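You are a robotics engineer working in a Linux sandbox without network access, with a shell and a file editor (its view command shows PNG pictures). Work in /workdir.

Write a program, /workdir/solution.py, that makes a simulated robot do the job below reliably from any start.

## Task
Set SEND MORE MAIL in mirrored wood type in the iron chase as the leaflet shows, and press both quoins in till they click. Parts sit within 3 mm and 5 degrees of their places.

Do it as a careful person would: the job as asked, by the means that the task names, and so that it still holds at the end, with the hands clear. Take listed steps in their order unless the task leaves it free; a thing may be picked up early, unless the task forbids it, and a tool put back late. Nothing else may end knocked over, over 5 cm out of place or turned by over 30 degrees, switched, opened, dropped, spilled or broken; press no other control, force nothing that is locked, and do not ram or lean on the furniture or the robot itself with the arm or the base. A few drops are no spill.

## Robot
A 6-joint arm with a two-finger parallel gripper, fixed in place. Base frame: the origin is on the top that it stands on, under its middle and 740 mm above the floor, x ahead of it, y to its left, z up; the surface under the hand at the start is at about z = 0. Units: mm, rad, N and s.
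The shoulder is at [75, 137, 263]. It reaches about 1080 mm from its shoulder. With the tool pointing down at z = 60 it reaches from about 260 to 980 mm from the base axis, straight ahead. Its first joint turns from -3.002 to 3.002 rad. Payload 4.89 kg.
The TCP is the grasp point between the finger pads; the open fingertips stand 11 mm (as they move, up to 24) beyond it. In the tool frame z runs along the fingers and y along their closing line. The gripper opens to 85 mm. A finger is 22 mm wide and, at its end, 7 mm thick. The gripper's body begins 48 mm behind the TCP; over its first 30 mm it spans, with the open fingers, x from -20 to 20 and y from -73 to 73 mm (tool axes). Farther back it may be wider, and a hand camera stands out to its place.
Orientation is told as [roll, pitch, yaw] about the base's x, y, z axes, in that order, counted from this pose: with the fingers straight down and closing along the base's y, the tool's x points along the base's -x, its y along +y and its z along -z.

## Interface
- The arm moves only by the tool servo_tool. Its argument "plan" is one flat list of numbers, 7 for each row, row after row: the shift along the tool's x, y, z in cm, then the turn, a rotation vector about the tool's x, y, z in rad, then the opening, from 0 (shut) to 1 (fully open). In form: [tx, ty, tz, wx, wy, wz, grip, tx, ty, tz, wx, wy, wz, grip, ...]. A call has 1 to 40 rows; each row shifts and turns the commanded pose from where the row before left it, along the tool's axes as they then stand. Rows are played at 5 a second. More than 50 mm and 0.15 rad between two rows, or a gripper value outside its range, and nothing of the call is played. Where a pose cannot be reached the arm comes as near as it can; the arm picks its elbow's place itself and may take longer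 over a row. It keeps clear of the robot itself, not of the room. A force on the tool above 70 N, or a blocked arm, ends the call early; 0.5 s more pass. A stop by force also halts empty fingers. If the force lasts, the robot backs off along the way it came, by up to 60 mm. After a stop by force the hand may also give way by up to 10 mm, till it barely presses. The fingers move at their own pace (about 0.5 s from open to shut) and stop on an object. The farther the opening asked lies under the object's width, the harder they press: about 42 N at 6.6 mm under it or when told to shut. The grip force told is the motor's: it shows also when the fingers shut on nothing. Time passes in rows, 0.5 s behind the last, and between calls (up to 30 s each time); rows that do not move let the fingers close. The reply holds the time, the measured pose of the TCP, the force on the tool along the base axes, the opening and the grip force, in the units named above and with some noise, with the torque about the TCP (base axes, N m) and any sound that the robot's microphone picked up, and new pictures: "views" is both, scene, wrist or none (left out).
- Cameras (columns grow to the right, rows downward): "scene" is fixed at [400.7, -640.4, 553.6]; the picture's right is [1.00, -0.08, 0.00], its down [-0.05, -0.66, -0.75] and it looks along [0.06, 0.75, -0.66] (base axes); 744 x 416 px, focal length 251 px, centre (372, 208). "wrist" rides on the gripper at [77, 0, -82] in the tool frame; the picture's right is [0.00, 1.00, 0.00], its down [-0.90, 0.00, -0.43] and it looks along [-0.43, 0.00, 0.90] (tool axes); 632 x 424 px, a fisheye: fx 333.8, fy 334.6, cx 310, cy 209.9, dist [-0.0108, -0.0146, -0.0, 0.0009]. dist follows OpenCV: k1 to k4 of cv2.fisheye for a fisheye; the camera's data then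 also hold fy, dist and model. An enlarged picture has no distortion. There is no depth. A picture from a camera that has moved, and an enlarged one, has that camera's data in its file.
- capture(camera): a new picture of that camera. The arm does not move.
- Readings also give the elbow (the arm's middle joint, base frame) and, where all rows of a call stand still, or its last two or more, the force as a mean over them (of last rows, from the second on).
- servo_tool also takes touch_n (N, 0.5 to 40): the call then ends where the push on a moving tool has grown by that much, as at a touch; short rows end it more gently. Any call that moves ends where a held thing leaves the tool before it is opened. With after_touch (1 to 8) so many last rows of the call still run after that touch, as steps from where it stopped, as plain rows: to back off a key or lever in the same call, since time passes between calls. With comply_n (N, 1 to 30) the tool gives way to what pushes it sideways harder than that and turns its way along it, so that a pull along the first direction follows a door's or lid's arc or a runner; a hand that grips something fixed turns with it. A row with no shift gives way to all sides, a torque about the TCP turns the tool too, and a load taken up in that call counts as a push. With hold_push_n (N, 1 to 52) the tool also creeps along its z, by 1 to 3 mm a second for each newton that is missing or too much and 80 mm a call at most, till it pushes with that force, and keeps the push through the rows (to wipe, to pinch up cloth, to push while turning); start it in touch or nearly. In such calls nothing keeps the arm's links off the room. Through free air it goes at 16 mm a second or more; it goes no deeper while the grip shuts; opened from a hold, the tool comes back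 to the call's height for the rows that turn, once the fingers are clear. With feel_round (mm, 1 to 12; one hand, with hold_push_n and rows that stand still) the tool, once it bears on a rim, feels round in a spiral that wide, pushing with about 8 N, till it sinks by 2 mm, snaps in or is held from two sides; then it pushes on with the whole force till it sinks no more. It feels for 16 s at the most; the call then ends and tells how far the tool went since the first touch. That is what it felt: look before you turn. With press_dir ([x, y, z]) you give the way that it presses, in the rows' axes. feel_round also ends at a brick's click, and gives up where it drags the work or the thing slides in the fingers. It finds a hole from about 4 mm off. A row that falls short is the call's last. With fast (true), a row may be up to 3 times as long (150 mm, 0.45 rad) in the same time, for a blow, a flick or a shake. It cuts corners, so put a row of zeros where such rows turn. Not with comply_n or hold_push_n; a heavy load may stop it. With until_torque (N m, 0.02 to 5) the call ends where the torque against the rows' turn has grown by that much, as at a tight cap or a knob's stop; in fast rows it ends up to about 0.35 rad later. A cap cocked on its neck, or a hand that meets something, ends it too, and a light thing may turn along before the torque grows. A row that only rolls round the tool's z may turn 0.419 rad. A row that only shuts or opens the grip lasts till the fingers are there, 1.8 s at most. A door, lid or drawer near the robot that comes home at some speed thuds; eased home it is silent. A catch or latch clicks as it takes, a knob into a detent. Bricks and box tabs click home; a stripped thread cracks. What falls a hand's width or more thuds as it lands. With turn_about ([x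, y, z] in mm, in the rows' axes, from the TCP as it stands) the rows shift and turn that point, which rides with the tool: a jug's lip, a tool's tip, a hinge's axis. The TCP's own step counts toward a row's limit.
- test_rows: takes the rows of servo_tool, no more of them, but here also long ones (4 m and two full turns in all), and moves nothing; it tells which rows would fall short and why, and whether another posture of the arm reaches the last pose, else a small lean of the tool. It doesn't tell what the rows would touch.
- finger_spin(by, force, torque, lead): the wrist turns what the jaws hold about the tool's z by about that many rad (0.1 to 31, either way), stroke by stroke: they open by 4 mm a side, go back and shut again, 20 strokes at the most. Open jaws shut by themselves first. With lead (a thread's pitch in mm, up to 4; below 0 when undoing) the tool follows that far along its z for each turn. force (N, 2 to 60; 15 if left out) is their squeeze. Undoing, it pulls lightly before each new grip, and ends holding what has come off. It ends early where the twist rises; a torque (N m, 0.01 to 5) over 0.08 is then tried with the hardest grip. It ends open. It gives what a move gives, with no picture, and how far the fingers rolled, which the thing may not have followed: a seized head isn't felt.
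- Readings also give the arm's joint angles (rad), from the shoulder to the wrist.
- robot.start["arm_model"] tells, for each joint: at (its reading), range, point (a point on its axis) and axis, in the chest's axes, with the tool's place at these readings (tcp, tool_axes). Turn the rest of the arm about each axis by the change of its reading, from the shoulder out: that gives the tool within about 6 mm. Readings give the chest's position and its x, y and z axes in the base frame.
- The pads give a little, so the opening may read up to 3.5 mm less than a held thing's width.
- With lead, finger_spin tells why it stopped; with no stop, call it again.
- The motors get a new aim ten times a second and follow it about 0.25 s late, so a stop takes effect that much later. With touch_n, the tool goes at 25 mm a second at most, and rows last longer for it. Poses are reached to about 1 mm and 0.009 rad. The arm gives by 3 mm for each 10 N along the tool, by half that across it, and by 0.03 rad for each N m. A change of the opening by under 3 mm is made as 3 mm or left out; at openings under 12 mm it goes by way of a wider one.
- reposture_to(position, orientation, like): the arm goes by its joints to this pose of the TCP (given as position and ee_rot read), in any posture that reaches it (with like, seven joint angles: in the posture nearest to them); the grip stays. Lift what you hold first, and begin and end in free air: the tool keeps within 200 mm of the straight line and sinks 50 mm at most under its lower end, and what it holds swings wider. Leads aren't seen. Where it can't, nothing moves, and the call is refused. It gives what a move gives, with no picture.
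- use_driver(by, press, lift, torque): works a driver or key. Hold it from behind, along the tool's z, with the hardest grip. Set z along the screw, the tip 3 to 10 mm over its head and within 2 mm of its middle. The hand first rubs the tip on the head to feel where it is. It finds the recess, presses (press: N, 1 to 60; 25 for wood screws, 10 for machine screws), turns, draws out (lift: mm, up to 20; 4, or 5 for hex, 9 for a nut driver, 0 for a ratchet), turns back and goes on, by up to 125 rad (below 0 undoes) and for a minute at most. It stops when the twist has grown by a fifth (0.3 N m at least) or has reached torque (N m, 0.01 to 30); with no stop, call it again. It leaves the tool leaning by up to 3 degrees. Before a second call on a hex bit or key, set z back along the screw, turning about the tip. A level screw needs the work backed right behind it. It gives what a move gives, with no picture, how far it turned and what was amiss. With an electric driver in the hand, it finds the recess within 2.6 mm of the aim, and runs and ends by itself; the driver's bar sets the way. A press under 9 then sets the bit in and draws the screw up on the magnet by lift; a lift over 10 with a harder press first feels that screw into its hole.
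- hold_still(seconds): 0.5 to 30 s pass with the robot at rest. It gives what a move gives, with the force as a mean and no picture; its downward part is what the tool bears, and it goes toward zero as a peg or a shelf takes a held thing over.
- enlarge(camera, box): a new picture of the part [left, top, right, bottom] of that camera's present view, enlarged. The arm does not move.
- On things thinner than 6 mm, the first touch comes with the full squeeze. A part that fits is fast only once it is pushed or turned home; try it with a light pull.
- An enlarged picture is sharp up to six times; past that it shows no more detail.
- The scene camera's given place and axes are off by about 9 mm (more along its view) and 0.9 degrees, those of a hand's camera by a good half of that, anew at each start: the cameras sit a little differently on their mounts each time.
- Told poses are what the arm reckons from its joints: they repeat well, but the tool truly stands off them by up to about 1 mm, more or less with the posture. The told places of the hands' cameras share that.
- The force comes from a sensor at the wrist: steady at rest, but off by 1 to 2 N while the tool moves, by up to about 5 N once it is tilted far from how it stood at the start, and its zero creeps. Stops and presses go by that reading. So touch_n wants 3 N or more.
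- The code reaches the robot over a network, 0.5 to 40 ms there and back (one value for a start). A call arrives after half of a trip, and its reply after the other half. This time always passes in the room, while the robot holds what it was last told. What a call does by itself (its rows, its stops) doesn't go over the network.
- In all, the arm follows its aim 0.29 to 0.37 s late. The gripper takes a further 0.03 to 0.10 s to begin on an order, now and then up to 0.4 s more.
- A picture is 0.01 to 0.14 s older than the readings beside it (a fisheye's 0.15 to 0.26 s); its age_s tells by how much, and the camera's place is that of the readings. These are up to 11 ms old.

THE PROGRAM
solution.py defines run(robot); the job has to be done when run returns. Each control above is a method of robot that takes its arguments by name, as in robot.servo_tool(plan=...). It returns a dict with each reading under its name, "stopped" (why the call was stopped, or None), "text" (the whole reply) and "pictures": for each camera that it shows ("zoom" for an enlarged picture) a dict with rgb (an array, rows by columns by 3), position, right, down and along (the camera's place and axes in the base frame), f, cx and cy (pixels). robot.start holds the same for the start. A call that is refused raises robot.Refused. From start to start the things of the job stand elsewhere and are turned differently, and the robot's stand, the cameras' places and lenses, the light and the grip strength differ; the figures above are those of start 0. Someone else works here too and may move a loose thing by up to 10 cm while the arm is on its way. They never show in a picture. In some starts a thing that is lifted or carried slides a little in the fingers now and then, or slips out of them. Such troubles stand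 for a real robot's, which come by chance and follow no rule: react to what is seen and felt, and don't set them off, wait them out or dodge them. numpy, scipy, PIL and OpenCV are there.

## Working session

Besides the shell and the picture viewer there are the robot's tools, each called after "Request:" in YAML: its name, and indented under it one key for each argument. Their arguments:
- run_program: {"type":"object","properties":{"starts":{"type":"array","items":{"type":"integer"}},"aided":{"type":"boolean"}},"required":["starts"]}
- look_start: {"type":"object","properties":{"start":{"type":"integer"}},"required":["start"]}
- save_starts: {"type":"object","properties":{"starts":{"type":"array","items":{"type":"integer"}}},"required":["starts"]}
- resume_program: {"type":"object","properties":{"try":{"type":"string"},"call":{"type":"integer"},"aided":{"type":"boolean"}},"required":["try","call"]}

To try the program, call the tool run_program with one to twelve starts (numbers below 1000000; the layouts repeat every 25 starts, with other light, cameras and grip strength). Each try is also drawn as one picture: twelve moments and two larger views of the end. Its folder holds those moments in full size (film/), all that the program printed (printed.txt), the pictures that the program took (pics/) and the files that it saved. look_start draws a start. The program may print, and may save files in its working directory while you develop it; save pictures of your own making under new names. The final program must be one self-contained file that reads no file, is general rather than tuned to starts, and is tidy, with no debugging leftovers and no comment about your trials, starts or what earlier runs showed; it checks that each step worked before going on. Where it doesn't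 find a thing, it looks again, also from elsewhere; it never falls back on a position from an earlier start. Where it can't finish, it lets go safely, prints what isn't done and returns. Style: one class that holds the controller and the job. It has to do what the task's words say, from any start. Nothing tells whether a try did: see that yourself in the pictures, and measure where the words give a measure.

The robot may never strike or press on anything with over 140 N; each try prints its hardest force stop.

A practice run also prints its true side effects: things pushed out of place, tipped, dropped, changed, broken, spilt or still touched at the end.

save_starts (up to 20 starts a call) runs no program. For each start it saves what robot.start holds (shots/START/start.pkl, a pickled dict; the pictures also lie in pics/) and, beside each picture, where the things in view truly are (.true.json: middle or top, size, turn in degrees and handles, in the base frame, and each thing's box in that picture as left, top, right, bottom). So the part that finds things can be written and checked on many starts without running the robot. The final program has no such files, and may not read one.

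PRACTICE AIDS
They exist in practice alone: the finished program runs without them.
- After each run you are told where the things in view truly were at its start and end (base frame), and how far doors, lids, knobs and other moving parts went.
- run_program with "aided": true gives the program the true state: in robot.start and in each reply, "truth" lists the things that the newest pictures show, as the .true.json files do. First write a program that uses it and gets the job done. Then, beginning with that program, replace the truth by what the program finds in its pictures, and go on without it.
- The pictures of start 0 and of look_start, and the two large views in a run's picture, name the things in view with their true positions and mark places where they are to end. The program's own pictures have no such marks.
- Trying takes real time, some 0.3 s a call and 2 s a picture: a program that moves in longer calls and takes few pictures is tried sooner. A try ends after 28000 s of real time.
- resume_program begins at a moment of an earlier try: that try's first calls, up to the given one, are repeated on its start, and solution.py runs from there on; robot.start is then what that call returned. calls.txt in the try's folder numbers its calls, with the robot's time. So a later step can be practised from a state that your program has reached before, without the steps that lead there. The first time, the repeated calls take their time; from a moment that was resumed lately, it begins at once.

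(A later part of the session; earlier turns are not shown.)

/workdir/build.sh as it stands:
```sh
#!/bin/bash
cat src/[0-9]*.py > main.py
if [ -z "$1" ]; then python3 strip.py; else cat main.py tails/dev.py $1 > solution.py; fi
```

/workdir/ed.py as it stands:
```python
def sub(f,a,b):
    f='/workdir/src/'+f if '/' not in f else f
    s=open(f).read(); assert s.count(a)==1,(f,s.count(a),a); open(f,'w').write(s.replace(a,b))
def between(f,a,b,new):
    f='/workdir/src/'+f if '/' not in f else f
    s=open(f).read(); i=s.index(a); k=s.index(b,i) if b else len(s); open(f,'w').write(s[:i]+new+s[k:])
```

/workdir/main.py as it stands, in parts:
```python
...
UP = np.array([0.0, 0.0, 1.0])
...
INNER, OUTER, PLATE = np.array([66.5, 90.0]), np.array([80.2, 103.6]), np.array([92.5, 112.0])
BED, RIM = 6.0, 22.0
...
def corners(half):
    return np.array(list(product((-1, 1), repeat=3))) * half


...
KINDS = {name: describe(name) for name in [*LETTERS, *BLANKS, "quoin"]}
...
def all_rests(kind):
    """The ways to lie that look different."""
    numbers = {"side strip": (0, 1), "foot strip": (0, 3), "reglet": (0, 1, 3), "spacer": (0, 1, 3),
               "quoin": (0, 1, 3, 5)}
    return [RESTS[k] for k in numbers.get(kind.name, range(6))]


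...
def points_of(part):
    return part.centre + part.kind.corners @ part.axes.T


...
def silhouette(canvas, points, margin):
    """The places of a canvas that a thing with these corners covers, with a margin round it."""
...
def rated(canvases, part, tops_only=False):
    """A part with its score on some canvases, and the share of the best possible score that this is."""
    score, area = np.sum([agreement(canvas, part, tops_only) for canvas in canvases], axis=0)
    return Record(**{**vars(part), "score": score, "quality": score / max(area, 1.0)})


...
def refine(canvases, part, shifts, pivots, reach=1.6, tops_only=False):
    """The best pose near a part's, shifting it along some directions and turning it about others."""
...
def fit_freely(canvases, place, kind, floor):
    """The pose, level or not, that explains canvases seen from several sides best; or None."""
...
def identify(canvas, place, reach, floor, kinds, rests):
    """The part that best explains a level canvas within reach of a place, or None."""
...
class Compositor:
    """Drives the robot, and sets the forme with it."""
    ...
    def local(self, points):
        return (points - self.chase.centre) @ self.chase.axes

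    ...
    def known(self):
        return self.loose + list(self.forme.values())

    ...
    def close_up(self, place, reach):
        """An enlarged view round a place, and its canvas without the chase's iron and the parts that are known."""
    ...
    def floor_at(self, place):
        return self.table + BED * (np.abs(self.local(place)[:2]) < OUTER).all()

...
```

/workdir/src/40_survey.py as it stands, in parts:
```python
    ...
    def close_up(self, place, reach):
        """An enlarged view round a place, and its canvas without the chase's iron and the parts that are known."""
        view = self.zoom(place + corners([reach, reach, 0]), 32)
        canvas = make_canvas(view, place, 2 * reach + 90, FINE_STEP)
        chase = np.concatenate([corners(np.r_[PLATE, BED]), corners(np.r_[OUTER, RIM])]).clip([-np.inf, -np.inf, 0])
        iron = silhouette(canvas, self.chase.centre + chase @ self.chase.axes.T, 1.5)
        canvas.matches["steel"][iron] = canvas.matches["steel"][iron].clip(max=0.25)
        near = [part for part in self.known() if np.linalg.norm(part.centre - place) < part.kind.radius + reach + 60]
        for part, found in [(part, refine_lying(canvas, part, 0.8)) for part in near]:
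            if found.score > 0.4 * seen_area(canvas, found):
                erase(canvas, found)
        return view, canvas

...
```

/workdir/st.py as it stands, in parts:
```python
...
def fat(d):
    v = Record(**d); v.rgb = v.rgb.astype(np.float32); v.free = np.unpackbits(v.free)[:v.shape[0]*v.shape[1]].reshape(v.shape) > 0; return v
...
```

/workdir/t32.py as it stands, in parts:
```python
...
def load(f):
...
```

```bash
cd /workdir && cat t36.py; cat tails/dev.py; cat lg.sh
```

```text
# replay quoin/foot study dumps through the real close_up()
from st import *
import glob
for f in sys.argv[1:]:
    d = pickle.load(open(f,'rb')); g = d['guess']; kind = KINDS[g.kind.name]
    if kind.name != 'quoin': continue
    j = Compositor.__new__(Compositor); j.chase = d['chase']; j.table = d['table']; j.loose = d['known']; j.forme = {}
    for p in j.loose: p.kind = KINDS[p.kind.name]
    place = np.r_[g.centre[:2], j.table + 14]; cs = []
    for v in d['views']:
        j.zoom = lambda *a: fat(v); cs.append(j.close_up(place, kind.radius)[1])
    one = identify(cs[-1], place, 32, j.floor_at(place), [kind], all_rests)
    p = fit_freely(cs, place, kind, j.floor_at(place))
    o = d['part']
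    print(f[5:-10], 'old', o and (j.local(o.centre).round(), o.axes[2].round(1), round(o.quality, 2)), 'new', p and (j.local(p.centre).round(), p.axes[2].round(1), round(p.quality, 2), is_askew(p), [int(is_fragment(c, p)) for c in cs]), 'single', one and (j.local(one.centre).round(), round(one.quality, 2), int(is_fragment(cs[-1], one))), flush=True)


import os, pickle, time as _time, traceback
np.set_printoptions(suppress=True, precision=1, linewidth=200)
PAL = dict(table=(90, 120, 90), grey=(160, 160, 160), wood=(40, 140, 230), dark=(40, 20, 60), pale=(170, 230, 250), red=(30, 30, 200), brass=(0, 255, 255), ink=(40, 20, 60))
def slim(v): return {**vars(v), 'rgb': v.rgb.astype(np.uint8), 'free': np.packbits(v.free), 'shape': v.free.shape}
class Abort(BaseException): pass
class Spy:
    def __init__(s, r): s.r = r; s.start = r.start; s.Refused = r.Refused; s.n = 0; s.cap = 1500; s.log = open('log.txt', 'w')
    def __getattr__(s, n):
        def f(**k):
            d = getattr(s.r, n)(**k); s.n += 1
            if s.n > s.cap: raise Abort('call cap')
            if 'position' in d and n not in ('capture', 'enlarge'):
                extra = [l[:110] for l in d['text'].split('\n') if l.split(':')[0] not in ('time', 'position', 'ee_rot', 'ft_force', 'mean force', 'torque', 'opening', 'gripper_force', 'joint angles', 'elbow', 'chest position', 'chest axes', 'hardest press of base, trunk or arm so far', "joints allow a turn about the tool's z of", 'stops so far')]
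                j = s.job; p = np.array(d['position']); loc = j.local(p) if j.chase is not None else p
                print(f"   #{s.n} t{d['time']:.0f} rows{len(k.get('plan', []))//7} {'T' if 'touch_n' in k else ''}", loc, 'F', d['ft_force'], 'op', d['opening'], d['gripper_force'], extra or '', file=s.log, flush=True)
            else: print(f"   #{s.n} {n}", file=s.log, flush=True)
            if d.get('truth'): s.truth = d['truth']
            return d
        return f
class Dev(Compositor):
    def say(s, *a): print(f'[{s.robot.n}]', *a, file=s.robot.log, flush=True)
    def desc(s, p): return f"{p.kind.name} at {s.local(p.centre)} up {p.axes[2].round(1)} yaw {np.degrees(yaw_of(s.chase.axes.T @ p.axes)):.1f} q {getattr(p, 'quality', 0):.2f}"
    def dump(s, tag, view, **k): pickle.dump(dict(view=slim(view), chase=s.chase, pose=s.measured(), **k), open(f'd{s.robot.n:04d}_{tag}.pkl', 'wb'))
    def note(s, p): s.say('note', s.desc(p)); super().note(p)
    def fill(s, slot): s.say('FILL', slot.number, slot.kind.name); os.path.exists(f'state_s{slot.number:02d}.pkl') or s.state(f's{slot.number:02d}'); super().fill(slot)
    def state(s, tag): pickle.dump({**{k: v for k, v in vars(s).items() if k not in ('robot', 'reading', 'lens', 'zooms')}, 'call': s.robot.n}, open(f'state_{tag}.pkl', 'wb'))
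    def choose_grip(s, part, *shift, **k):
        if shift: return super().choose_grip(part, *shift)
        t = _time.time(); g = super().choose_grip(part, **k)
        s.say('grip', s.desc(part), None if g is None else (np.degrees(posture(g.position, g.axes).angles), getattr(g, 'end_pitch', None), g.opening, None if g.landing is None else s.local(g.landing[0])), f'{_time.time() - t:.1f}s'); return g
    troubles = 0
    def on_trouble(s, t):
        s.say('TROUBLE', t); s.troubles += 1
        if not isinstance(t, RuntimeError): print(traceback.format_exc()[-900:])
        if 'left the tool' not in str(t) or not hasattr(type(s.robot), 'drops'): print(s.robot.n, str(t)[:70])
        if s.troubles > 9: raise Abort('too many troubles')
    def on_study(s, canvases, guess, part):
        s.say('STUDY', s.desc(guess), '->', part and s.desc(part), part and is_askew(part), part and s.true_near(part))
        pickle.dump(dict(views=[slim(v) for v in s.zooms[-len(canvases):]], guess=guess, part=part, known=s.known(), chase=s.chase, table=s.table), open(f'd{s.robot.n:04d}_study.pkl', 'wb'))
    zooms = ()
    def on_check(s, view, slot, found):
        s.say('check', slot.number, slot.kind.name, s.offset(found, slot), round(found.quality, 2))
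        s.robot.checked = vars(s.robot).get('truth')
        if slot.number == 0: s.dump('check', view, part=found)
    def report(s):
        tr = vars(s.robot).get('checked') or []
        out = []
        for t in tr:
            c = s.local(np.array(t['centre'])); k = min(SLOTS, key=lambda q: np.linalg.norm(q.centre - c)); yaw = (t['yaw'] - np.degrees(yaw_of(s.chase.axes)) + 180) % 360 - 180
            out.append(f"{t['name'].replace('letter ', '').replace(' block', '')[:4]}>{k.kind.name[:4]} {(c - k.centre)[0]:.1f},{(c - k.centre)[1]:.1f},{yaw:.0f}" + (f" tilt{t['tilt']}" if t['tilt'] else ''))
        off = [o for o in out if 'tilt' in o and 'tilt180' not in o or max(map(abs, map(float, o.split()[1].split(',')[:2]))) > 1.6 or min(int(o.split()[1].split(',')[2]) % 180, -int(o.split()[1].split(',')[2]) % 180) > 1 or abs(int(o.split()[1].split(',')[2])) > 90 and o[0] in 'sedmral' and o[1] == '>']
        print(len(out), 'checked; off:', ' | '.join(off))
        print('leans', sum('leant' in l for l in open('log.txt')), 'drags', sum('DRAG' in l for l in open('log.txt')))
    def lose(s, part, reason):
        if s.zooms: s.dump('lose', s.zooms[-1], part=part)
        super().lose(part, reason)
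    def zoom(s, *a): v = super().zoom(*a); s.zooms = (*s.zooms[-4:], v); return v
    def drag(s, pose, shift): s.say('DRAG', s.local(pose[0]), shift @ s.chase.axes, np.degrees(posture(*pose).angles)); return super().drag(pose, shift)
    def push_up(s, slot): r = super().push_up(slot); s.say('short', r and round(r, 1)); return r
    def on_inspect(s, view, canvas, part, found):
        s.say('INSPECT', part.kind.name, 'off', (found.centre - part.centre) @ s.chase.axes, 'yaw', np.degrees(turn_vector(found.axes @ part.axes.T)[2]).round(1), 'q', round(found.quality, 2)); s.dump('insp', view, part=part)
def start(robot):
    spy = Spy(robot); j = Dev(spy); spy.job = j; return j
def resume(robot, path):
    j = start(robot); st = pickle.load(open('/workdir/runs/' + path, 'rb')); j.robot.n = st.pop('call'); vars(j).update(st)
    for p in j.loose + list(j.forme.values()) + ([j.held] if j.held else []): p.kind = KINDS[p.kind.name]
    j.look()
    return j
def _las(s, st):
    c = st.centre; r = Compositor.look_at_stand(s, st); s.say('STAND', r, s.local(c), '->', s.local(st.centre), np.degrees(yaw_of(s.chase.axes.T @ st.axes)).round(1), 'room', s.shoulder_room(st).round()); return r
Dev.look_at_stand = _las
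def true_near(s, p):
    tr = getattr(s.robot, 'truth', None) if 'truth' in vars(s.robot) else None
    if not tr: return ''
    t = min(tr, key=lambda t: np.linalg.norm(np.array(t['centre']) - p.centre))
    if np.linalg.norm(np.array(t['centre']) - p.centre) > 60: return ''
    return f"TRUE {t['name'][:9]} {s.local(np.array(t['centre']))} yaw {(t['yaw'] - np.degrees(yaw_of(s.chase.axes)) + 180) % 360 - 180:.0f} tilt {t['tilt']} size {t['size']}"
Dev.true_near = true_near

def _lf(s, p): r = Compositor.lies_flat(s, p); s.say('FLAT', r, s.desc(p)); return r
Dev.lies_flat = _lf
#!/bin/bash
# lg.sh RUN from to
awk -v a=$2 -v b=$3 '{ if (match($0,/[#\[][0-9]+/)) n=substr($0,RSTART+1,RLENGTH-1)+0; if (n>=a && n<=b) print }' runs/$1/log.txt | sed -E "s/'hardest press of base[^']*',? ?//; s/\[\]//; s/stopped in row ([0-9]+): the force on the tool changed.*/STOP\1/" | sed 's/  */ /g; s/\[ /[/g' | cut -c1-${4:-170}
```

```bash
cd /workdir && cat ed.py && python3 - <<'E'
from ed import *
sub('40_survey.py', '''        canvas.matches["steel"][iron] = canvas.matches["steel"][iron].clip(max=0.25)
        near = [part for part in self.known() if np.linalg.norm(part.centre - place) < part.kind.radius + reach + 60]
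''', '''        near = [part for part in self.known() if np.linalg.norm(part.centre - place) < part.kind.radius + reach + 60]
        for part in near:
            iron &= ~silhouette(canvas, points_of(part), 1.0)
        canvas.matches["steel"][iron] = canvas.matches["steel"][iron].clip(max=0.25)
''')
E
./build.sh tails/drops2.py; ls runs/04[234]*/d*_study.pkl | wc -l; timeout 550 python3 t36.py runs/044_start27/d*_study.pkl runs/044_start25/d*_study.pkl 2>&1 | cut -c1-260
```

```text
def sub(f,a,b):
    f='/workdir/src/'+f if '/' not in f else f
    s=open(f).read(); assert s.count(a)==1,(f,s.count(a),a); open(f,'w').write(s.replace(a,b))
def between(f,a,b,new):
    f='/workdir/src/'+f if '/' not in f else f
    s=open(f).read(); i=s.index(a); k=s.index(b,i) if b else len(s); open(f,'w').write(s[:i]+new+s[k:])
132
044_start27/d1270 old (array([ 61., -95.,  21.]), array([ 0.,  0., -1.]), np.float64(0.72)) new (array([ 43., -80.,  13.]), array([0., 0., 1.]), np.float64(0.51), False, [1, 0, 0, 0]) single (array([ 43., -80.,  13.]), np.float64(0.51), 0)
044_start27/d1375 old (array([  36., -172.,    7.]), array([0., 0., 1.]), np.float64(0.53)) new (array([  36., -172.,    7.]), array([0., 0., 1.]), np.float64(0.53), False, [0, 0, 0, 0]) single (array([  36., -172.,    7.]), np.float64(0.7), 0)
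044_start27/d1458 old (array([ 36., -64.,  34.]), array([0. , 1. , 0.2]), np.float64(0.9)) new (array([ 29., -65.,  24.]), array([-1.,  0., -0.]), np.float64(0.73), False, [1, 1, 1, 1]) single (array([ 33., -64.,  15.]), np.float64(0.93), 0)
044_start27/d1520 old (array([ 89., 140.,  15.]), array([-0., -0., -1.]), np.float64(0.52)) new (array([ 89., 140.,  15.]), array([-0., -0., -1.]), np.float64(0.52), False, [1, 1, 1, 1]) single None
044_start27/d1538 old (array([ 71., -87.,  21.]), array([ 0.,  0., -1.]), np.float64(0.72)) new (array([ 32., -60.,  34.]), array([-0. ,  0.9,  0.4]), np.float64(0.85), True, [0, 0, 0, 0]) single (array([ 30., -60.,  15.]), np.float64(0.96), 0)
044_start27/d1624 old (array([ 42., -96.,  15.]), array([0., 1., 0.]), np.float64(0.68)) new (array([ 30., -61.,  21.]), array([ 0.,  0., -1.]), np.float64(0.53), False, [1, 1, 1, 0]) single (array([ 29., -64.,  21.]), np.float64(0.81), 0)
044_start27/d1639 old (array([ 42., -95.,  15.]), array([ 0.,  1., -0.]), np.float64(0.68)) new (array([ 31., -61.,  21.]), array([ 0.,  0., -1.]), np.float64(0.58), False, [1, 1, 1, 0]) single (array([ 28., -59.,  15.]), np.float64(0.96), 0)
044_start27/d1648 old None new (array([ 75., 144.,  15.]), array([ 0.,  0., -1.]), np.float64(0.37), False, [1, 0, 0, 0, 0]) single None
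044_start27/d1725 old (array([ 42., -96.,  15.]), array([ 0.,  1., -0.]), np.float64(0.68)) new (array([ 30., -61.,  21.]), array([ 0.,  0., -1.]), np.float64(0.53), False, [1, 1, 1, 1]) single (array([ 29., -64.,  21.]), np.float64(0.81), 0)
044_start27/d1740 old (array([ 43., -95.,  15.]), array([ 0.,  1., -0.]), np.float64(0.68)) new (array([ 32., -66.,  37.]), array([ 0. ,  0.1, -1. ]), np.float64(0.69), True, [0, 1, 1, 0]) single (array([ 28., -59.,  15.]), np.float64(0.96), 0)
044_start27/d1812 old None new None single None
044_start27/d1826 old (array([ 42., -96.,  15.]), array([ 0.,  1., -0.]), np.float64(0.68)) new (array([ 31., -61.,  21.]), array([ 0.,  0., -1.]), np.float64(0.58), False, [1, 1, 1, 0]) single (array([ 29., -59.,  15.]), np.float64(0.96), 0)
044_start27/d1886 old (array([ 71., -87.,  21.]), array([ 0.,  0., -1.]), np.float64(0.72)) new (array([ 30., -61.,  21.]), array([ 0., -0., -1.]), np.float64(0.54), False, [1, 1, 1, 0]) single (array([ 28., -59.,  15.]), np.float64(0.94), 0)
044_start25/d0732 old (array([-76., -66.,  15.]), array([ 0., -0., -1.]), np.float64(0.94)) new (array([-110.,  -62.,    7.]), array([0., 0., 1.]), np.float64(0.54), False, [0, 0, 0, 0]) single (array([-110.,  -62.,    7.]), np.float64(0.64), 0)
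044_start25/d0876 old (array([-76., -49.,  15.]), array([ 0.,  0., -1.]), np.float64(0.96)) new (array([-109.,  -61.,   11.]), array([0.2, 0. , 1. ]), np.float64(0.6), True, [0, 0, 0, 0]) single (array([-110.,  -62.,    7.]), np.float64(0.6), 0)
044_start25/d0933 old (array([-76., -64.,  15.]), array([ 0.,  0., -1.]), np.float64(0.95)) new (array([-110.,  -62.,    7.]), array([0., 0., 1.]), np.float64(0.55), False, [0, 0, 0, 0]) single (array([-110.,  -62.,    7.]), np.float64(0.64), 0)
044_start25/d0951 old (array([-76., -61.,  15.]), array([-0., -0., -1.]), np.float64(0.95)) new (array([-110.,  -62.,    7.]), array([0., 0., 1.]), np.float64(0.53), False, [0, 0, 0, 0]) single (array([-110.,  -62.,    7.]), np.float64(0.6), 0)
044_start25/d1047 old (array([-76., -66.,  15.]), array([ 0.,  0., -1.]), np.float64(0.94)) new (array([-109.,  -62.,   10.]), array([0.2, 0. , 1. ]), np.float64(0.57), True, [0, 0, 0, 0]) single (array([-109.,  -62.,    7.]), np.float64(0.58), 0)
044_start25/d1113 old None new None single None
044_start25/d1163 old (array([-76., -59.,  15.]), array([ 0., -0., -1.]), np.float64(0.95)) new (array([-108.,  -62.,   10.]), array([ 0.2, -0. ,  1. ]), np.float64(0.59), True, [0, 0, 0, 0]) single (array([-110.,  -62.,    7.]), np.float64(0.61), 0)
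044_start25/d1223 old None new None single None
044_start25/d1270 old (array([-77., -56.,  15.]), array([ 0.,  0., -1.]), np.float64(0.95)) new (array([-109.,  -62.,   10.]), array([ 0.2, -0. ,  1. ]), np.float64(0.6), True, [0, 0, 0, 0]) single (array([-110.,  -62.,    7.]), np.float64(0.61), 0)
044_start25/d1364 old (array([-76., -48.,  15.]), array([-0., -0., -1.]), np.float64(0.94)) new (array([-109.,  -61.,   10.]), array([0.1, 0. , 1. ]), np.float64(0.57), True, [0, 0, 0, 0]) single (array([-109.,  -62.,    7.]), np.float64(0.6), 0)
044_start25/d1434 old (array([-72., -84.,  21.]), array([-0., -0., -1.]), np.float64(0.85)) new (array([-108.,  -62.,   10.]), array([ 0.2, -0. ,  1. ]), np.float64(0.57), True, [0, 0, 0, 0]) single (array([-108.,  -62.,   13.]), np.float64(0.52), 0)
044_start25/d1451 old (array([-75., -71.,  15.]), array([ 0.,  0., -1.]), np.float64(0.95)) new (array([-110.,  -62.,    7.]), array([0., 0., 1.]), np.float64(0.52), False, [0, 0, 0, 0]) single (array([-110.,  -62.,    7.]), np.float64(0.6), 0)
044_start25/d1492 old (array([-78., -63.,  15.]), array([ 0.,  0., -1.]), np.float64(0.95)) new (array([-108.,  -62.,   11.]), array([0.2, 0. , 1. ]), np.float64(0.58), True, [0, 0, 0, 0]) single (array([-110.,  -62.,    7.]), np.float64(0.61), 0)
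044_start25/d1534 old (array([-77., -61.,  15.]), array([ 0.,  0., -1.]), np.float64(0.94)) new (array([-109.,  -62.,    7.]), array([-0.,  0.,  1.]), np.float64(0.55), False, [0, 0, 0, 0]) single (array([-110.,  -62.,    7.]), np.float64(0.64), 0)
044_start25/d1550 old (array([-75., -67.,  15.]), array([ 0., -0., -1.]), np.float64(0.94)) new (array([-109.,  -61.,   10.]), array([0.1, 0. , 1. ]), np.float64(0.57), True, [0, 0, 0, 0]) single (array([-110.,  -62.,    7.]), np.float64(0.59), 0)
044_start25/d1626 old (array([-77., -66.,  15.]), array([ 0.,  0., -1.]), np.float64(0.95)) new (array([-109.,  -62.,    7.]), array([0., 0., 1.]), np.float64(0.54), False, [0, 0, 0, 0]) single (array([-110.,  -62.,    7.]), np.float64(0.63), 0)
044_start25/d1644 old (array([-76., -75.,  15.]), array([ 0.,  0., -1.]), np.float64(0.94)) new (array([-108.,  -62.,   11.]), array([0.2, 0. , 1. ]), np.float64(0.58), True, [0, 0, 0, 0]) single (array([-110.,  -62.,    7.]), np.float64(0.6), 0)
044_start25/d1724 old (array([-76., -57.,  15.]), array([ 0.,  0., -1.]), np.float64(0.95)) new (array([-110.,  -62.,    7.]), array([ 0., -0.,  1.]), np.float64(0.55), False, [0, 0, 0, 0]) single (array([-110.,  -62.,    7.]), np.float64(0.65), 0)
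044_start25/d1742 old (array([-76., -65.,  15.]), array([ 0.,  0., -1.]), np.float64(0.96)) new (array([-110.,  -62.,    7.]), array([0., 0., 1.]), np.float64(0.53), False, [0, 0, 0, 0]) single (array([-110.,  -62.,    7.]), np.float64(0.59), 0)
044_start25/d1825 old (array([-77., -63.,  15.]), array([ 0.,  0., -1.]), np.float64(0.94)) new (array([-109.,  -62.,    7.]), array([-0.,  0.,  1.]), np.float64(0.55), False, [0, 0, 0, 0]) single (array([-110.,  -63.,    7.]), np.float64(0.63), 0)
044_start25/d1843 old (array([-76., -70.,  15.]), array([ 0.,  0., -1.]), np.float64(0.95)) new (array([-109.,  -62.,   10.]), array([0.2, 0. , 1. ]), np.float64(0.58), True, [0, 0, 0, 0]) single (array([-110.,  -62.,    7.]), np.float64(0.6), 0)
```

```bash
cd /workdir && cat st.py && python3 st.py runs/044_start27/d1458_study.pkl runs/044_start27/d1624_study.pkl && cat src/25_parts.py
```

```text
# st.py dumps... -> v/a.png : views of study dumps with the fitted part drawn, and the material map
from off import *
from mont import mont
PAL = dict(table=(90, 120, 90), grey=(160, 160, 160), wood=(40, 140, 230), dark=(40, 20, 60), pale=(170, 230, 250), red=(30, 30, 200), brass=(0, 255, 255))
def fat(d):
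    v = Record(**d); v.rgb = v.rgb.astype(np.float32); v.free = np.unpackbits(v.free)[:v.shape[0]*v.shape[1]].reshape(v.shape) > 0; return v
def overlay(v, parts, col=(0,255,0)):
    im = v.rgb.astype(np.uint8)[:, :, ::-1].copy()
    for p in parts:
        for c, a, h in boxes_of(p):
            q = project(v, c + corners(h) @ a.T)
            for i in range(8):
                for b in (1, 2, 4):
                    if not i & b: cv2.line(im, tuple(np.rint(q[i]*8).astype(int).tolist()), tuple(np.rint(q[i|b]*8).astype(int).tolist()), col, 1, cv2.LINE_AA, 3)
    return im
def matmap(v, place, size):
    c = make_canvas(v, place, size, FINE_STEP, v.axes); names = list(PAL)
    return np.array([PAL[n] for n in names], np.uint8)[np.argmax([c.matches[n] for n in names], 0)] * c.seen[..., None].astype(np.uint8)
if __name__ == '__main__':
    ims = []
    for f in sys.argv[1:]:
        d = pickle.load(open(f, 'rb')); vs = [fat(v) for v in d.get('views', [d.get('view')])]; p = d['part'] or d['guess']
        ims += [overlay(v, [p]) for v in vs] + [matmap(v, p.centre, 2 * p.kind.radius + 50) for v in vs]
    mont(ims, 'v/a.png', 8, 200)
def describe(name):
    """A kind of part: its blocks (middle, half size, material) about the middle of its body, and its face."""
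    face, upper = [], None
    if name in LETTERS:
        width, outlines = LETTERS[name]
        body, material = (width, TYPE_LENGTH, TYPE_BODY), "wood"
        upper = (width - 3, TYPE_LENGTH - 3, TYPE_FACE), "ink"
        face = [np.array(outline.split(), float).reshape(-1, 2) / 2 for outline in outlines.split(",")]
    elif name in BLANKS:
        body, material = BLANKS[name]
    else:
        body, material, upper = QUOIN_BODY, "steel", (QUOIN_KEY, "brass")
    half = np.array(body) / 2
    blocks = [(np.zeros(3), half, material)]
    if upper:
        blocks.append((UP * (half[2] + upper[0][2] / 2), np.array(upper[0]) / 2, upper[1]))
    alike = [np.eye(3)] + [spin(PI)] * (name not in LETTERS or name in "NOI")
    if name in BLANKS:
        alike += [turn([1, 0, 0], PI), turn([0, 1, 0], PI)]
    points = np.concatenate([middle + corners(size) for middle, size, _ in blocks])
    along = np.eye(3)[half.argmax()]
    rings = [corners(half * (1 - along)) + t * half * along for t in np.linspace(-0.8, 0.8, int(half.max() / 6))]
    outline = np.unique(np.concatenate([points] + rings), axis=0)
    return Record(name=name, half=half, blocks=blocks, face=face, alike=alike, corners=points, outline=outline,
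                  radius=np.linalg.norm(points, axis=1).max())


KINDS = {name: describe(name) for name in [*LETTERS, *BLANKS, "quoin"]}

# The ways to lie on a level top: upright, on either long side, on either end, and face down.
RESTS = [np.eye(3), turn([1, 0, 0], PI / 2), turn([1, 0, 0], -PI / 2), turn([0, 1, 0], PI / 2),
         turn([0, 1, 0], -PI / 2), turn([1, 0, 0], PI)]


def lay_out():
    """The slots of the forme in the leaflet's order: the kind of part, and its middle in the chase's frame."""
    slots, top = [], INNER[1]

    def add(name, x, y):
        slots.append(Record(number=len(slots), kind=KINDS[name], centre=np.array([x, y, BED + KINDS[name].half[2]])))

    for names in (LINES[0], ["reglet"], LINES[1], ["reglet"], LINES[2]):
        right = INNER[0]
        for name in names:
            add(name, right - KINDS[name].half[0], top - KINDS[name].half[1])
            right -= 2 * KINDS[name].half[0]
        top -= 2 * KINDS[names[0]].half[1]
    add("side strip", (right - INNER[0]) / 2, INNER[1] - KINDS["side strip"].half[1])
    add("foot strip", 0.0, top - KINDS["foot strip"].half[1])
    top -= 2 * KINDS["foot strip"].half[1]
    for sign in (1, -1):
        add("quoin", sign * INNER[0] / 2, (top - INNER[1]) / 2)
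    return slots


SLOTS = lay_out()
LINE_ENDS = (3, 8, 14)


def flips_needed(kind, up, depth=3):
    """How many quarter turns in the hand bring a part upright, given its axis that points up."""
    if any((alike @ up)[2] > 0.9 for alike in kind.alike):
        return 0
    if depth == 0:
        return 9
    closings = [axis for axis, half in zip(np.eye(3), kind.half) if abs(axis @ up) < 0.5 and half < 30]
    return 1 + min(flips_needed(kind, sign * np.cross(axis, up), depth - 1) for axis in closings for sign in (1, -1))


def usual_rests(kind):
    return {"reglet": RESTS[1:2], "quoin": RESTS[:2]}.get(kind.name, RESTS[:1])


def all_rests(kind):
    """The ways to lie that look different."""
    numbers = {"side strip": (0, 1), "foot strip": (0, 3), "reglet": (0, 1, 3), "spacer": (0, 1, 3),
               "quoin": (0, 1, 3, 5)}
    return [RESTS[k] for k in numbers.get(kind.name, range(6))]


def resting(kind, axes, place, floor):
    """A part that lies above a place on a level floor."""
    return Record(kind=kind, axes=axes, centre=np.r_[place[:2], floor - (kind.corners @ axes[2]).min()])


def moved(part, shift=0.0, rotation=None):
    return Record(**{**vars(part), "centre": part.centre + shift,
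                     "axes": part.axes if rotation is None else rotation @ part.axes})


def levelled(axes):
    """The nearest axes of which one stands upright."""
    up = axes[:, np.abs(axes[2]).argmax()]
    up = up * np.sign(up[2])
    return turn(unit(np.cross(up, UP)), np.arccos(min(up[2], 1.0))) @ axes


def in_hand(part, grip):
    """A part's pose in the frame of the tool that grips it."""
    return Record(kind=part.kind, centre=(part.centre - grip.position) @ grip.axes, axes=grip.axes.T @ grip.part_axes)


def setting_way(kind):
    """How a part is held to be set: the axis that the fingers close along, its width there, the place of
    the fingertips in its frame, and how far short of its slot it is let down."""
    half = kind.half
    clear_of_neighbour = min(0.0, half[0] - PAD_HALF_WIDTH - 2)
    closing, tips, short = {"reglet": (1, (0, 0, 4), 20), "spacer": (1, (clear_of_neighbour, 0, 4), 18.5),
                            "side strip": (0, (0, -27, 10.5), 10), "foot strip": (1, (0, 0, 11), 12),
                            "quoin": (1, (0, 0, 17), 0)}.get(kind.name, (1, (clear_of_neighbour, 0, 11.5), 14))
    width = QUOIN_KEY[1] if kind.name == "quoin" else 2 * half[closing]
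    return Record(closing=closing, width=width, tips=np.array(tips, float) - half[2] * UP, short=short)


def points_of(part):
    return part.centre + part.kind.corners @ part.axes.T


def outline_of(part):
    return part.centre + part.kind.outline @ part.axes.T


def is_askew(part):
    return getattr(part, "askew", False)


def boxes_of(part):
    return [(part.centre + part.axes @ middle, part.axes, half) for middle, half, _ in part.kind.blocks]


def tint_of(rgb):
    red, green, blue = np.moveaxis(np.log(rgb + 4), -1, 0)
    return np.stack([red - green, green - blue, green], axis=-1)


def table_tint(view, expected):
    """The tint that the table has in this view's light."""
    tints = tint_of(cv2.blur(view.rgb, (5, 5))[::5, ::5][view.free[::5, ::5]])
    off = tints - expected
    near = (np.abs(off) < [0.08, 0.09, 1.0]).all(axis=1) & (off[:, 1] - off[:, 0] > -0.07)
    return np.median(tints[near], axis=0) if near.mean() > 0.1 else expected


def make_canvas(view, centre, size, step, axes=None):
    """A view laid onto a plane, with how well each point of it matches each material, from -1 to 1."""
    axes = np.eye(3) if axes is None else axes
    span = (np.arange(int(size / step)) - int(size / step) // 2) * step
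    rgb, seen = rectify(view, centre + span[:, None] * axes[:, 0] + span[:, None, None] * axes[:, 1])
    tints = tint_of(cv2.GaussianBlur(rgb, (0, 0), 0.8)) - view.tint.astype(np.float32)
    distances = np.stack([np.min([(tints - np.float32(tint)) ** 2 @ np.float32([1, 0.6, 0.004]) for tint in samples], 0)
                          for samples in TINTS.values()]) ** 0.5
    nearest, second = np.partition(distances, 1, axis=0)[:2]
    margins = np.clip((np.where(distances == nearest, second, nearest) - distances) / 0.03, -1, 1)
    matches = dict(zip(TINTS, margins))
    matches["coloured"] = np.clip((distances[:2].min(axis=0) - distances[2:].min(axis=0)) / 0.03, -1, 1)
    dark = matches["dark"]
    matches["ink"] = np.where(np.maximum(dark, matches["grey"]) > 0, dark.clip(0.4), dark)
    matches["ink"] = np.maximum(matches["ink"], matches["red"].clip(max=0.7))    # the wood reddens a face's walls
    warm = np.max([matches[name] for name in ("wood", "pale", "brass", "dark")], axis=0)
    matches["steel"] = np.maximum(matches["grey"], np.minimum(warm, 0.1))       # bright metal mirrors what is near
    matches["brass"] = np.maximum(matches["brass"], np.minimum(warm, 0.0))
    matches["wood"] = np.maximum(matches["wood"], np.minimum(matches["pale"], 0.0))
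    return Record(eye=view.position, corner=centre + span[0] * (axes[:, 0] + axes[:, 1]), axes=axes, step=step,
                  seen=seen, matches={name: (match * seen).astype(np.float32) for name, match in matches.items()})


def on_canvas(canvas, points):
    """Where points appear on a canvas, as (column, row)."""
    eye, local = (canvas.eye - canvas.corner) @ canvas.axes, (points - canvas.corner) @ canvas.axes
    return (eye[:2] + (local[:, :2] - eye[:2]) * (eye[2] / (eye[2] - local[:, 2:]))) / canvas.step


def paint(canvas, part, tops_only=False):
    """How a part would look on a canvas: a layer for each of its blocks, and the place of their first pixel."""
    kind = part.kind
    outline = on_canvas(canvas, points_of(part))
    first = np.floor(outline.min(axis=0)).astype(int) - 1
    layers = np.zeros((*np.ceil(outline.max(axis=0) - first + 2).astype(int).clip(1, 2000)[::-1], 2), np.uint8)
    eye = (canvas.eye - part.centre) @ part.axes

    def fixed(points):
        return np.rint((on_canvas(canvas, part.centre + points @ part.axes.T) - first) * 16).astype(np.int32)

    for k in sorted(range(len(kind.blocks)), reverse=bool(eye[2] < kind.half[2])):
        middle, half, material = kind.blocks[k]
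        points, colour = middle + corners(half), 255.0 * np.eye(2)[k]
        top = points[(points - middle) @ part.axes[2] > 0]
        if k and kind.face and eye[2] > 0.3 * np.linalg.norm(eye):
            for rise, shade in ((-1, (128, 128)), (0, (128, 128)), (1, colour)):      # its walls may look like either
                loops = [fixed(np.c_[loop, np.full(len(loop), middle[2] + rise * half[2])]) for loop in kind.face]
                cv2.fillPoly(layers, loops, shade, cv2.LINE_AA, 4)
            continue
        if not tops_only:
            faint = 0.06 if material == "steel" else 1.0
            cv2.fillConvexPoly(layers, cv2.convexHull(fixed(points)), faint * colour, cv2.LINE_AA, 4)
        if tops_only or material == "steel":
            cv2.fillConvexPoly(layers, cv2.convexHull(fixed(top)), colour, cv2.LINE_AA, 4)
    return layers.astype(np.float32) / 255, first


def cut_out(image, first, shape):
    """The piece of an image that begins at (column, row), with zeros where it overhangs."""
    shift = np.float32([[1, 0, -first[0]], [0, 1, -first[1]]])
    return cv2.warpAffine(image, shift, shape[1::-1], flags=cv2.INTER_NEAREST)


def silhouette(canvas, points, margin):
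    """The places of a canvas that a thing with these corners covers, with a margin round it."""
    mask = np.zeros(canvas.seen.shape, np.uint8)
    hull = cv2.convexHull(np.rint(np.clip(on_canvas(canvas, points), -5000, 5000)).astype(np.int32))
    cv2.fillConvexPoly(mask, hull, 1)
    cv2.polylines(mask, [hull], True, 1, 1 + int(2 * margin / canvas.step))
    return mask > 0


def erase(canvas, part):
    """Takes out of a canvas what a known part accounts for."""
    layers, first = paint(canvas, part)
    explained = np.zeros(canvas.seen.shape, bool)
    for k, (_, _, material) in enumerate(part.kind.blocks):
        layer = cv2.dilate(cut_out(np.ascontiguousarray(layers[..., k]), -first, canvas.seen.shape), np.ones((7, 7)))
        explained |= (layer > 0.1) & (canvas.matches[material] > -0.2)
    for match in canvas.matches.values():
        match[explained] = -0.2


def agreement(canvas, part, tops_only=False):
    """The area on which a canvas bears a part out less that on which it does not, and the part's whole area."""
    layers, first = paint(canvas, part, tops_only)
    score = sum(float(np.sum(layers[..., k] * cut_out(canvas.matches[material], first, layers.shape)))
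                for k, (_, _, material) in enumerate(part.kind.blocks))
    return score * canvas.step ** 2, float(layers.sum()) * canvas.step ** 2


def seen_area(canvas, part):
    layers, first = paint(canvas, part)
    seen = cut_out(canvas.seen.astype(np.float32), first, layers.shape)
    return float(np.sum(layers.sum(axis=-1) * seen)) * canvas.step ** 2


def is_fragment(canvas, part):
    """Whether what looks like a part is a piece of something bigger."""
    sides = [half * axis for axis, half in zip(part.axes.T, part.kind.half) if abs(axis[2]) < 0.7]
    shifted = [agreement(canvas, moved(part, share * side))[0] for side in sides for share in (-0.6, 0.6)]
    return max(shifted) > 0.88 * agreement(canvas, part)[0]


def rated(canvases, part, tops_only=False):
    """A part with its score on some canvases, and the share of the best possible score that this is."""
    score, area = np.sum([agreement(canvas, part, tops_only) for canvas in canvases], axis=0)
    return Record(**{**vars(part), "score": score, "quality": score / max(area, 1.0)})


def is_there(part):
    """Whether a part that was rated in the forme is borne out."""
    return part.quality > (0.45 if part.kind.face else 0.2)


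def best_of(parts):
    return max(filter(None, parts), key=lambda part: part.score, default=None)


def refine(canvases, part, shifts, pivots, reach=1.6, tops_only=False):
    """The best pose near a part's, shifting it along some directions and turning it about others."""
    part = rated(canvases, part, tops_only)
    for step in reach / 2.0 ** np.arange(int(np.log2(reach / 0.1)) + 1):
        changes = [(s * step * shift, None) for shift in shifts for s in (1, -1)]
        levers = [np.linalg.norm(np.cross(part.kind.corners, pivot @ part.axes), axis=1).max() for pivot in pivots]
        changes += [(0.0, turn(pivot, s * step / lever)) for pivot, lever in zip(pivots, levers) for s in (1, -1)]
        for _ in range(6):
            before = part
            for change in changes:
                part = best_of([part, rated(canvases, moved(part, *change), tops_only)])
            if part is before:
                break
    return part


def refine_lying(canvas, part, reach=1.6, tops_only=False):
    level = levelled(part.axes).T[np.argsort(np.abs(part.axes[2]))[:2]]
    return refine([canvas], part, level, [UP], reach, tops_only)


def reread(canvas, letter):
    """The upright letter, either way round, that matches a canvas best in the place of a like one."""
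    kinds = [kind for kind in KINDS.values() if kind.face and abs(kind.half[0] - letter.kind.half[0]) < 3]
    return best_of(refine_lying(canvas, Record(kind=kind, centre=letter.centre, axes=spin(angle) @ letter.axes))
                   for kind in kinds for angle in (0, PI)[:3 - len(kind.alike)])


def fit_freely(canvases, place, kind, floor):
    """The pose, level or not, that explains canvases seen from several sides best; or None."""
    guesses = [identify(canvas, place, 22.0, height, [kind], lambda _: [rest])
               for canvas, height, rest in product(canvases, (floor, floor + 12), all_rests(kind))]
    guesses = sorted((rated(canvases, guess) for guess in guesses if guess), key=lambda guess: -guess.score)
    distinct = []
    for guess in guesses:
        if all(np.trace(guess.axes.T @ other.axes) < 2.9 for other in distinct):
            distinct.append(guess)
    found = best_of(refine(canvases, guess, np.eye(3), guess.axes.T, 6.4) for guess in distinct[:8])
    if found is None:
        return None
    found = refine(canvases, found, found.axes.T, found.axes.T, 3.2)
    lying = best_of(refine(canvases, resting(kind, levelled(guess.axes), guess.centre, floor), np.eye(3)[:2], [UP])
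                    for guess in [found] + distinct[:3])
    as_good = lying.score > 0.94 * found.score or lying.quality > found.quality - 0.05
    return lying if as_good else Record(**vars(found), askew=True)


def identify(canvas, place, reach, floor, kinds, rests):
    """The part that best explains a level canvas within reach of a place, or None."""
    shrink = max(1, round(1.5 / canvas.step))
    coarse = Record(**{**vars(canvas), "step": canvas.step * shrink,
                       "corner": canvas.corner + (shrink - 1) / 2 * canvas.step * np.array([1, 1, 0])})
    matches = {name: cv2.resize(match, None, fx=1 / shrink, fy=1 / shrink, interpolation=cv2.INTER_AREA)
               for name, match in canvas.matches.items()}
    margin, found = int(reach / coarse.step) + 1, []
    near = np.rint(on_canvas(coarse, place[None])[0]).astype(int) - margin - 6
    amounts = {name: cut_out(match.clip(0), near, (2 * margin + 12,) * 2).sum() * coarse.step ** 2
               for name, match in matches.items()}
    for kind in kinds:
        if amounts["brass" if kind.name == "quoin" else kind.blocks[0][2]] < 12:
            continue
        for rest in rests(kind):
            trials = []
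            full_turn = not any(np.allclose(spin(PI) @ rest, rest @ alike) for alike in kind.alike)
            for yaw in np.arange(0, PI * (1 + full_turn), 4.0 / kind.radius):
                part = resting(kind, spin(yaw) @ rest, place, floor)
                layers, first = paint(coarse, part)
                shape = tuple(np.add(layers.shape, 2 * margin))
                scores = sum(cv2.matchTemplate(cut_out(matches[material], first - margin, shape),
                                               np.ascontiguousarray(layers[..., k]), cv2.TM_CCORR)
                             for k, (_, _, material) in enumerate(kind.blocks))
                _, score, _, (column, row) = cv2.minMaxLoc(scores)
                nearer = 1 - (part.centre[2] - canvas.corner[2]) / (canvas.eye[2] - canvas.corner[2])
                trials.append((score, moved(part, np.r_[column - margin, row - margin, 0] * coarse.step * nearer)))
            found.append(max(trials, key=lambda trial: trial[0]))
    finalists = [refine_lying(canvas, part) for _, part in sorted(found, key=lambda trial: -trial[0])[:4]]
    finalists += [refine_lying(canvas, moved(part, rotation=spin(PI))) for part in finalists[:2] if part.kind.face]
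    return best_of(finalists)
```

View /workdir/v/a.png

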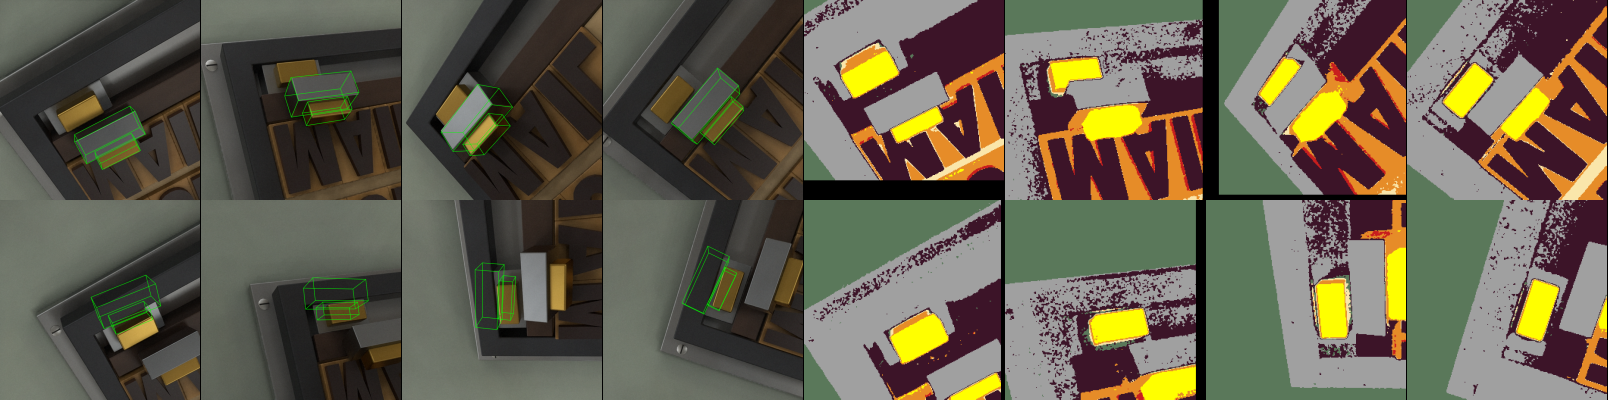

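```bash
cd /workdir && python3 - <<'E'
from ed import *
between('40_survey.py', '        chase = np.concatenate([corners(np.r_[PLATE', '        for part, found in [(part, refine', '''        chase = np.concatenate([corners(np.r_[PLATE, BED]), corners(np.r_[OUTER, RIM])]).clip([-np.inf, -np.inf, 0])
        whole, inside = (silhouette(canvas, self.chase.centre + points @ self.chase.axes.T, margin)
                         for points, margin in ((chase, 1.5), (corners(np.r_[INNER - 2, 0]) + RIM * UP, 0.0)))
        canvas.matches["steel"][whole & ~inside] = canvas.matches["steel"][whole & ~inside].clip(max=0.25)
        near = [part for part in self.known() if np.linalg.norm(part.centre - place) < part.kind.radius + reach + 60]
''')
E
./build.sh tails/drops2.py; timeout 550 python3 t36.py runs/044_start27/d*_study.pkl runs/044_start25/d0[789]*_study.pkl 2>&1 | sed 's/np.float64//g; s/array//g; s/  */ /g' | cut -c1-230
```

```text
044_start27/d1270 old (([ 61., -95., 21.]), ([ 0., 0., -1.]), (0.72)) new (([ 43., -80., 13.]), ([ 0., -0., 1.]), (0.6), False, [0, 0, 0, 0]) single (([ 43., -80., 13.]), (0.71), 0)
044_start27/d1375 old (([ 36., -172., 7.]), ([0., 0., 1.]), (0.53)) new (([ 36., -172., 7.]), ([0., 0., 1.]), (0.53), False, [0, 0, 0, 0]) single (([ 36., -172., 7.]), (0.7), 0)
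044_start27/d1458 old (([ 36., -64., 34.]), ([0. , 1. , 0.2]), (0.9)) new (([ 36., -66., 24.]), ([-1., 0., 0.]), (0.87), False, [1, 1, 1, 1]) single (([ 34., -65., 15.]), (0.96), 0)
044_start27/d1520 old (([ 89., 140., 15.]), ([-0., -0., -1.]), (0.52)) new (([ 89., 140., 15.]), ([-0., -0., -1.]), (0.52), False, [1, 1, 1, 1]) single None
044_start27/d1538 old (([ 71., -87., 21.]), ([ 0., 0., -1.]), (0.72)) new (([ 31., -60., 34.]), ([0. , 0.9, 0.4]), (0.86), True, [0, 0, 0, 0]) single (([ 30., -60., 15.]), (0.96), 0)
044_start27/d1624 old (([ 42., -96., 15.]), ([0., 1., 0.]), (0.68)) new (([ 44., -80., 13.]), ([0., 0., 1.]), (0.65), False, [0, 0, 0, 0]) single (([ 29., -64., 21.]), (0.82), 0)
044_start27/d1639 old (([ 42., -95., 15.]), ([ 0., 1., -0.]), (0.68)) new (([ 32., -67., 38.]), ([-0. , 0.1, -1. ]), (0.7), True, [0, 1, 1, 0]) single (([ 28., -59., 15.]), (0.96), 0)
044_start27/d1648 old None new (([ 75., 144., 15.]), ([ 0., 0., -1.]), (0.37), False, [1, 0, 0, 0, 0]) single None
044_start27/d1725 old (([ 42., -96., 15.]), ([ 0., 1., -0.]), (0.68)) new (([ 44., -81., 13.]), ([0., 0., 1.]), (0.64), False, [0, 0, 0, 0]) single (([ 29., -64., 21.]), (0.82), 0)
044_start27/d1740 old (([ 43., -95., 15.]), ([ 0., 1., -0.]), (0.68)) new (([ 32., -67., 39.]), ([ 0. , 0.1, -1. ]), (0.7), True, [0, 1, 1, 0]) single (([ 28., -59., 15.]), (0.96), 0)
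044_start27/d1812 old None new None single None
044_start27/d1826 old (([ 42., -96., 15.]), ([ 0., 1., -0.]), (0.68)) new (([ 31., -66., 38.]), ([-0. , 0.1, -1. ]), (0.7), True, [0, 1, 1, 0]) single (([ 29., -59., 15.]), (0.96), 0)
044_start27/d1886 old (([ 71., -87., 21.]), ([ 0., 0., -1.]), (0.72)) new (([ 30., -62., 21.]), ([-0., -0., -1.]), (0.55), False, [1, 1, 1, 0]) single (([ 28., -59., 15.]), (0.94), 0)
044_start25/d0732 old (([-76., -66., 15.]), ([ 0., -0., -1.]), (0.94)) new (([-110., -62., 7.]), ([0., 0., 1.]), (0.54), False, [0, 0, 0, 0]) single (([-110., -62., 7.]), (0.64), 0)
044_start25/d0876 old (([-76., -49., 15.]), ([ 0., 0., -1.]), (0.96)) new (([-109., -61., 11.]), ([0.2, 0. , 1. ]), (0.6), True, [0, 0, 0, 0]) single (([-110., -62., 7.]), (0.6), 0)
044_start25/d0933 old (([-76., -64., 15.]), ([ 0., 0., -1.]), (0.95)) new (([-110., -62., 7.]), ([0., 0., 1.]), (0.55), False, [0, 0, 0, 0]) single (([-110., -62., 7.]), (0.64), 0)
044_start25/d0951 old (([-76., -61., 15.]), ([-0., -0., -1.]), (0.95)) new (([-110., -62., 7.]), ([0., 0., 1.]), (0.53), False, [0, 0, 0, 0]) single (([-110., -62., 7.]), (0.6), 0)
```

```bash
cd /workdir && cat > t37.py <<'E'
from st import *
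import main
for f in sys.argv[1:]:
    d = pickle.load(open(f,'rb')); g = d['guess']; kind = KINDS[g.kind.name]
    j = Compositor.__new__(Compositor); j.chase = d['chase']; j.table = d['table']; j.loose = d['known']; j.forme = {}
    for p in j.loose: p.kind = KINDS[p.kind.name]
    place = np.r_[g.centre[:2], j.table + 14]; cs = []
    for v in d['views']:
        j.zoom = lambda *a: fat(v); cs.append(j.close_up(place, kind.radius)[1])
    canvases = cs; floor = j.floor_at(place)
    guesses = [identify(canvas, place, 22.0, height, [kind], lambda _: [rest]) for canvas, height, rest in product(canvases, (floor, floor + 12), all_rests(kind))]
    guesses = sorted((rated(canvases, guess) for guess in guesses if guess), key=lambda guess: -guess.score)
    distinct = []
    for guess in guesses:
        if all(np.trace(guess.axes.T @ other.axes) < 2.9 for other in distinct): distinct.append(guess)
    D = lambda p: (j.local(p.centre).round(), p.axes[2].round(1), round(p.score), round(p.quality, 2))
    for q in distinct[:8]: print(D(q), D(refine(canvases, q, np.eye(3), q.axes.T, 6.4)))
    o = d['part']; o.kind = kind; print('old', D(rated(cs, o)))
    print('new', D(fit_freely(cs, place, kind, floor)))
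E
python3 t37.py runs/044_start27/d1458_study.pkl | sed 's/np.float64//g; s/array//g; s/  */ /g'
```

```text
(([ 35., -66., 27.]), ([0., 1., 0.]), 2871, (0.75)) (([ 36., -64., 34.]), ([0. , 1. , 0.2]), 3860, (0.89))
(([ 36., -64., 33.]), ([ 0., 0., -1.]), 2503, (0.7)) (([ 35., -62., 39.]), ([ 0. , -0.5, -0.9]), 2658, (0.75))
(([ 36., -63., 36.]), ([-1., 0., 0.]), 1896, (0.72)) (([ 35., -64., 30.]), ([-1. , -0.2, 0.2]), 2162, (0.83))
(([ 43., -66., 24.]), ([-1., 0., 0.]), 1801, (0.83)) (([ 46., -70., 25.]), ([-1. , 0.2, 0.2]), 2001, (0.84))
(([ 44., -80., 13.]), ([0., 0., 1.]), 1511, (0.52)) (([ 44., -80., 15.]), ([0. , 0.1, 1. ]), 1590, (0.54))
old (([ 36., -64., 34.]), ([0. , 1. , 0.2]), 3860, (0.89))
new (([ 36., -66., 24.]), ([-1., 0., 0.]), 1975, (0.87))
```

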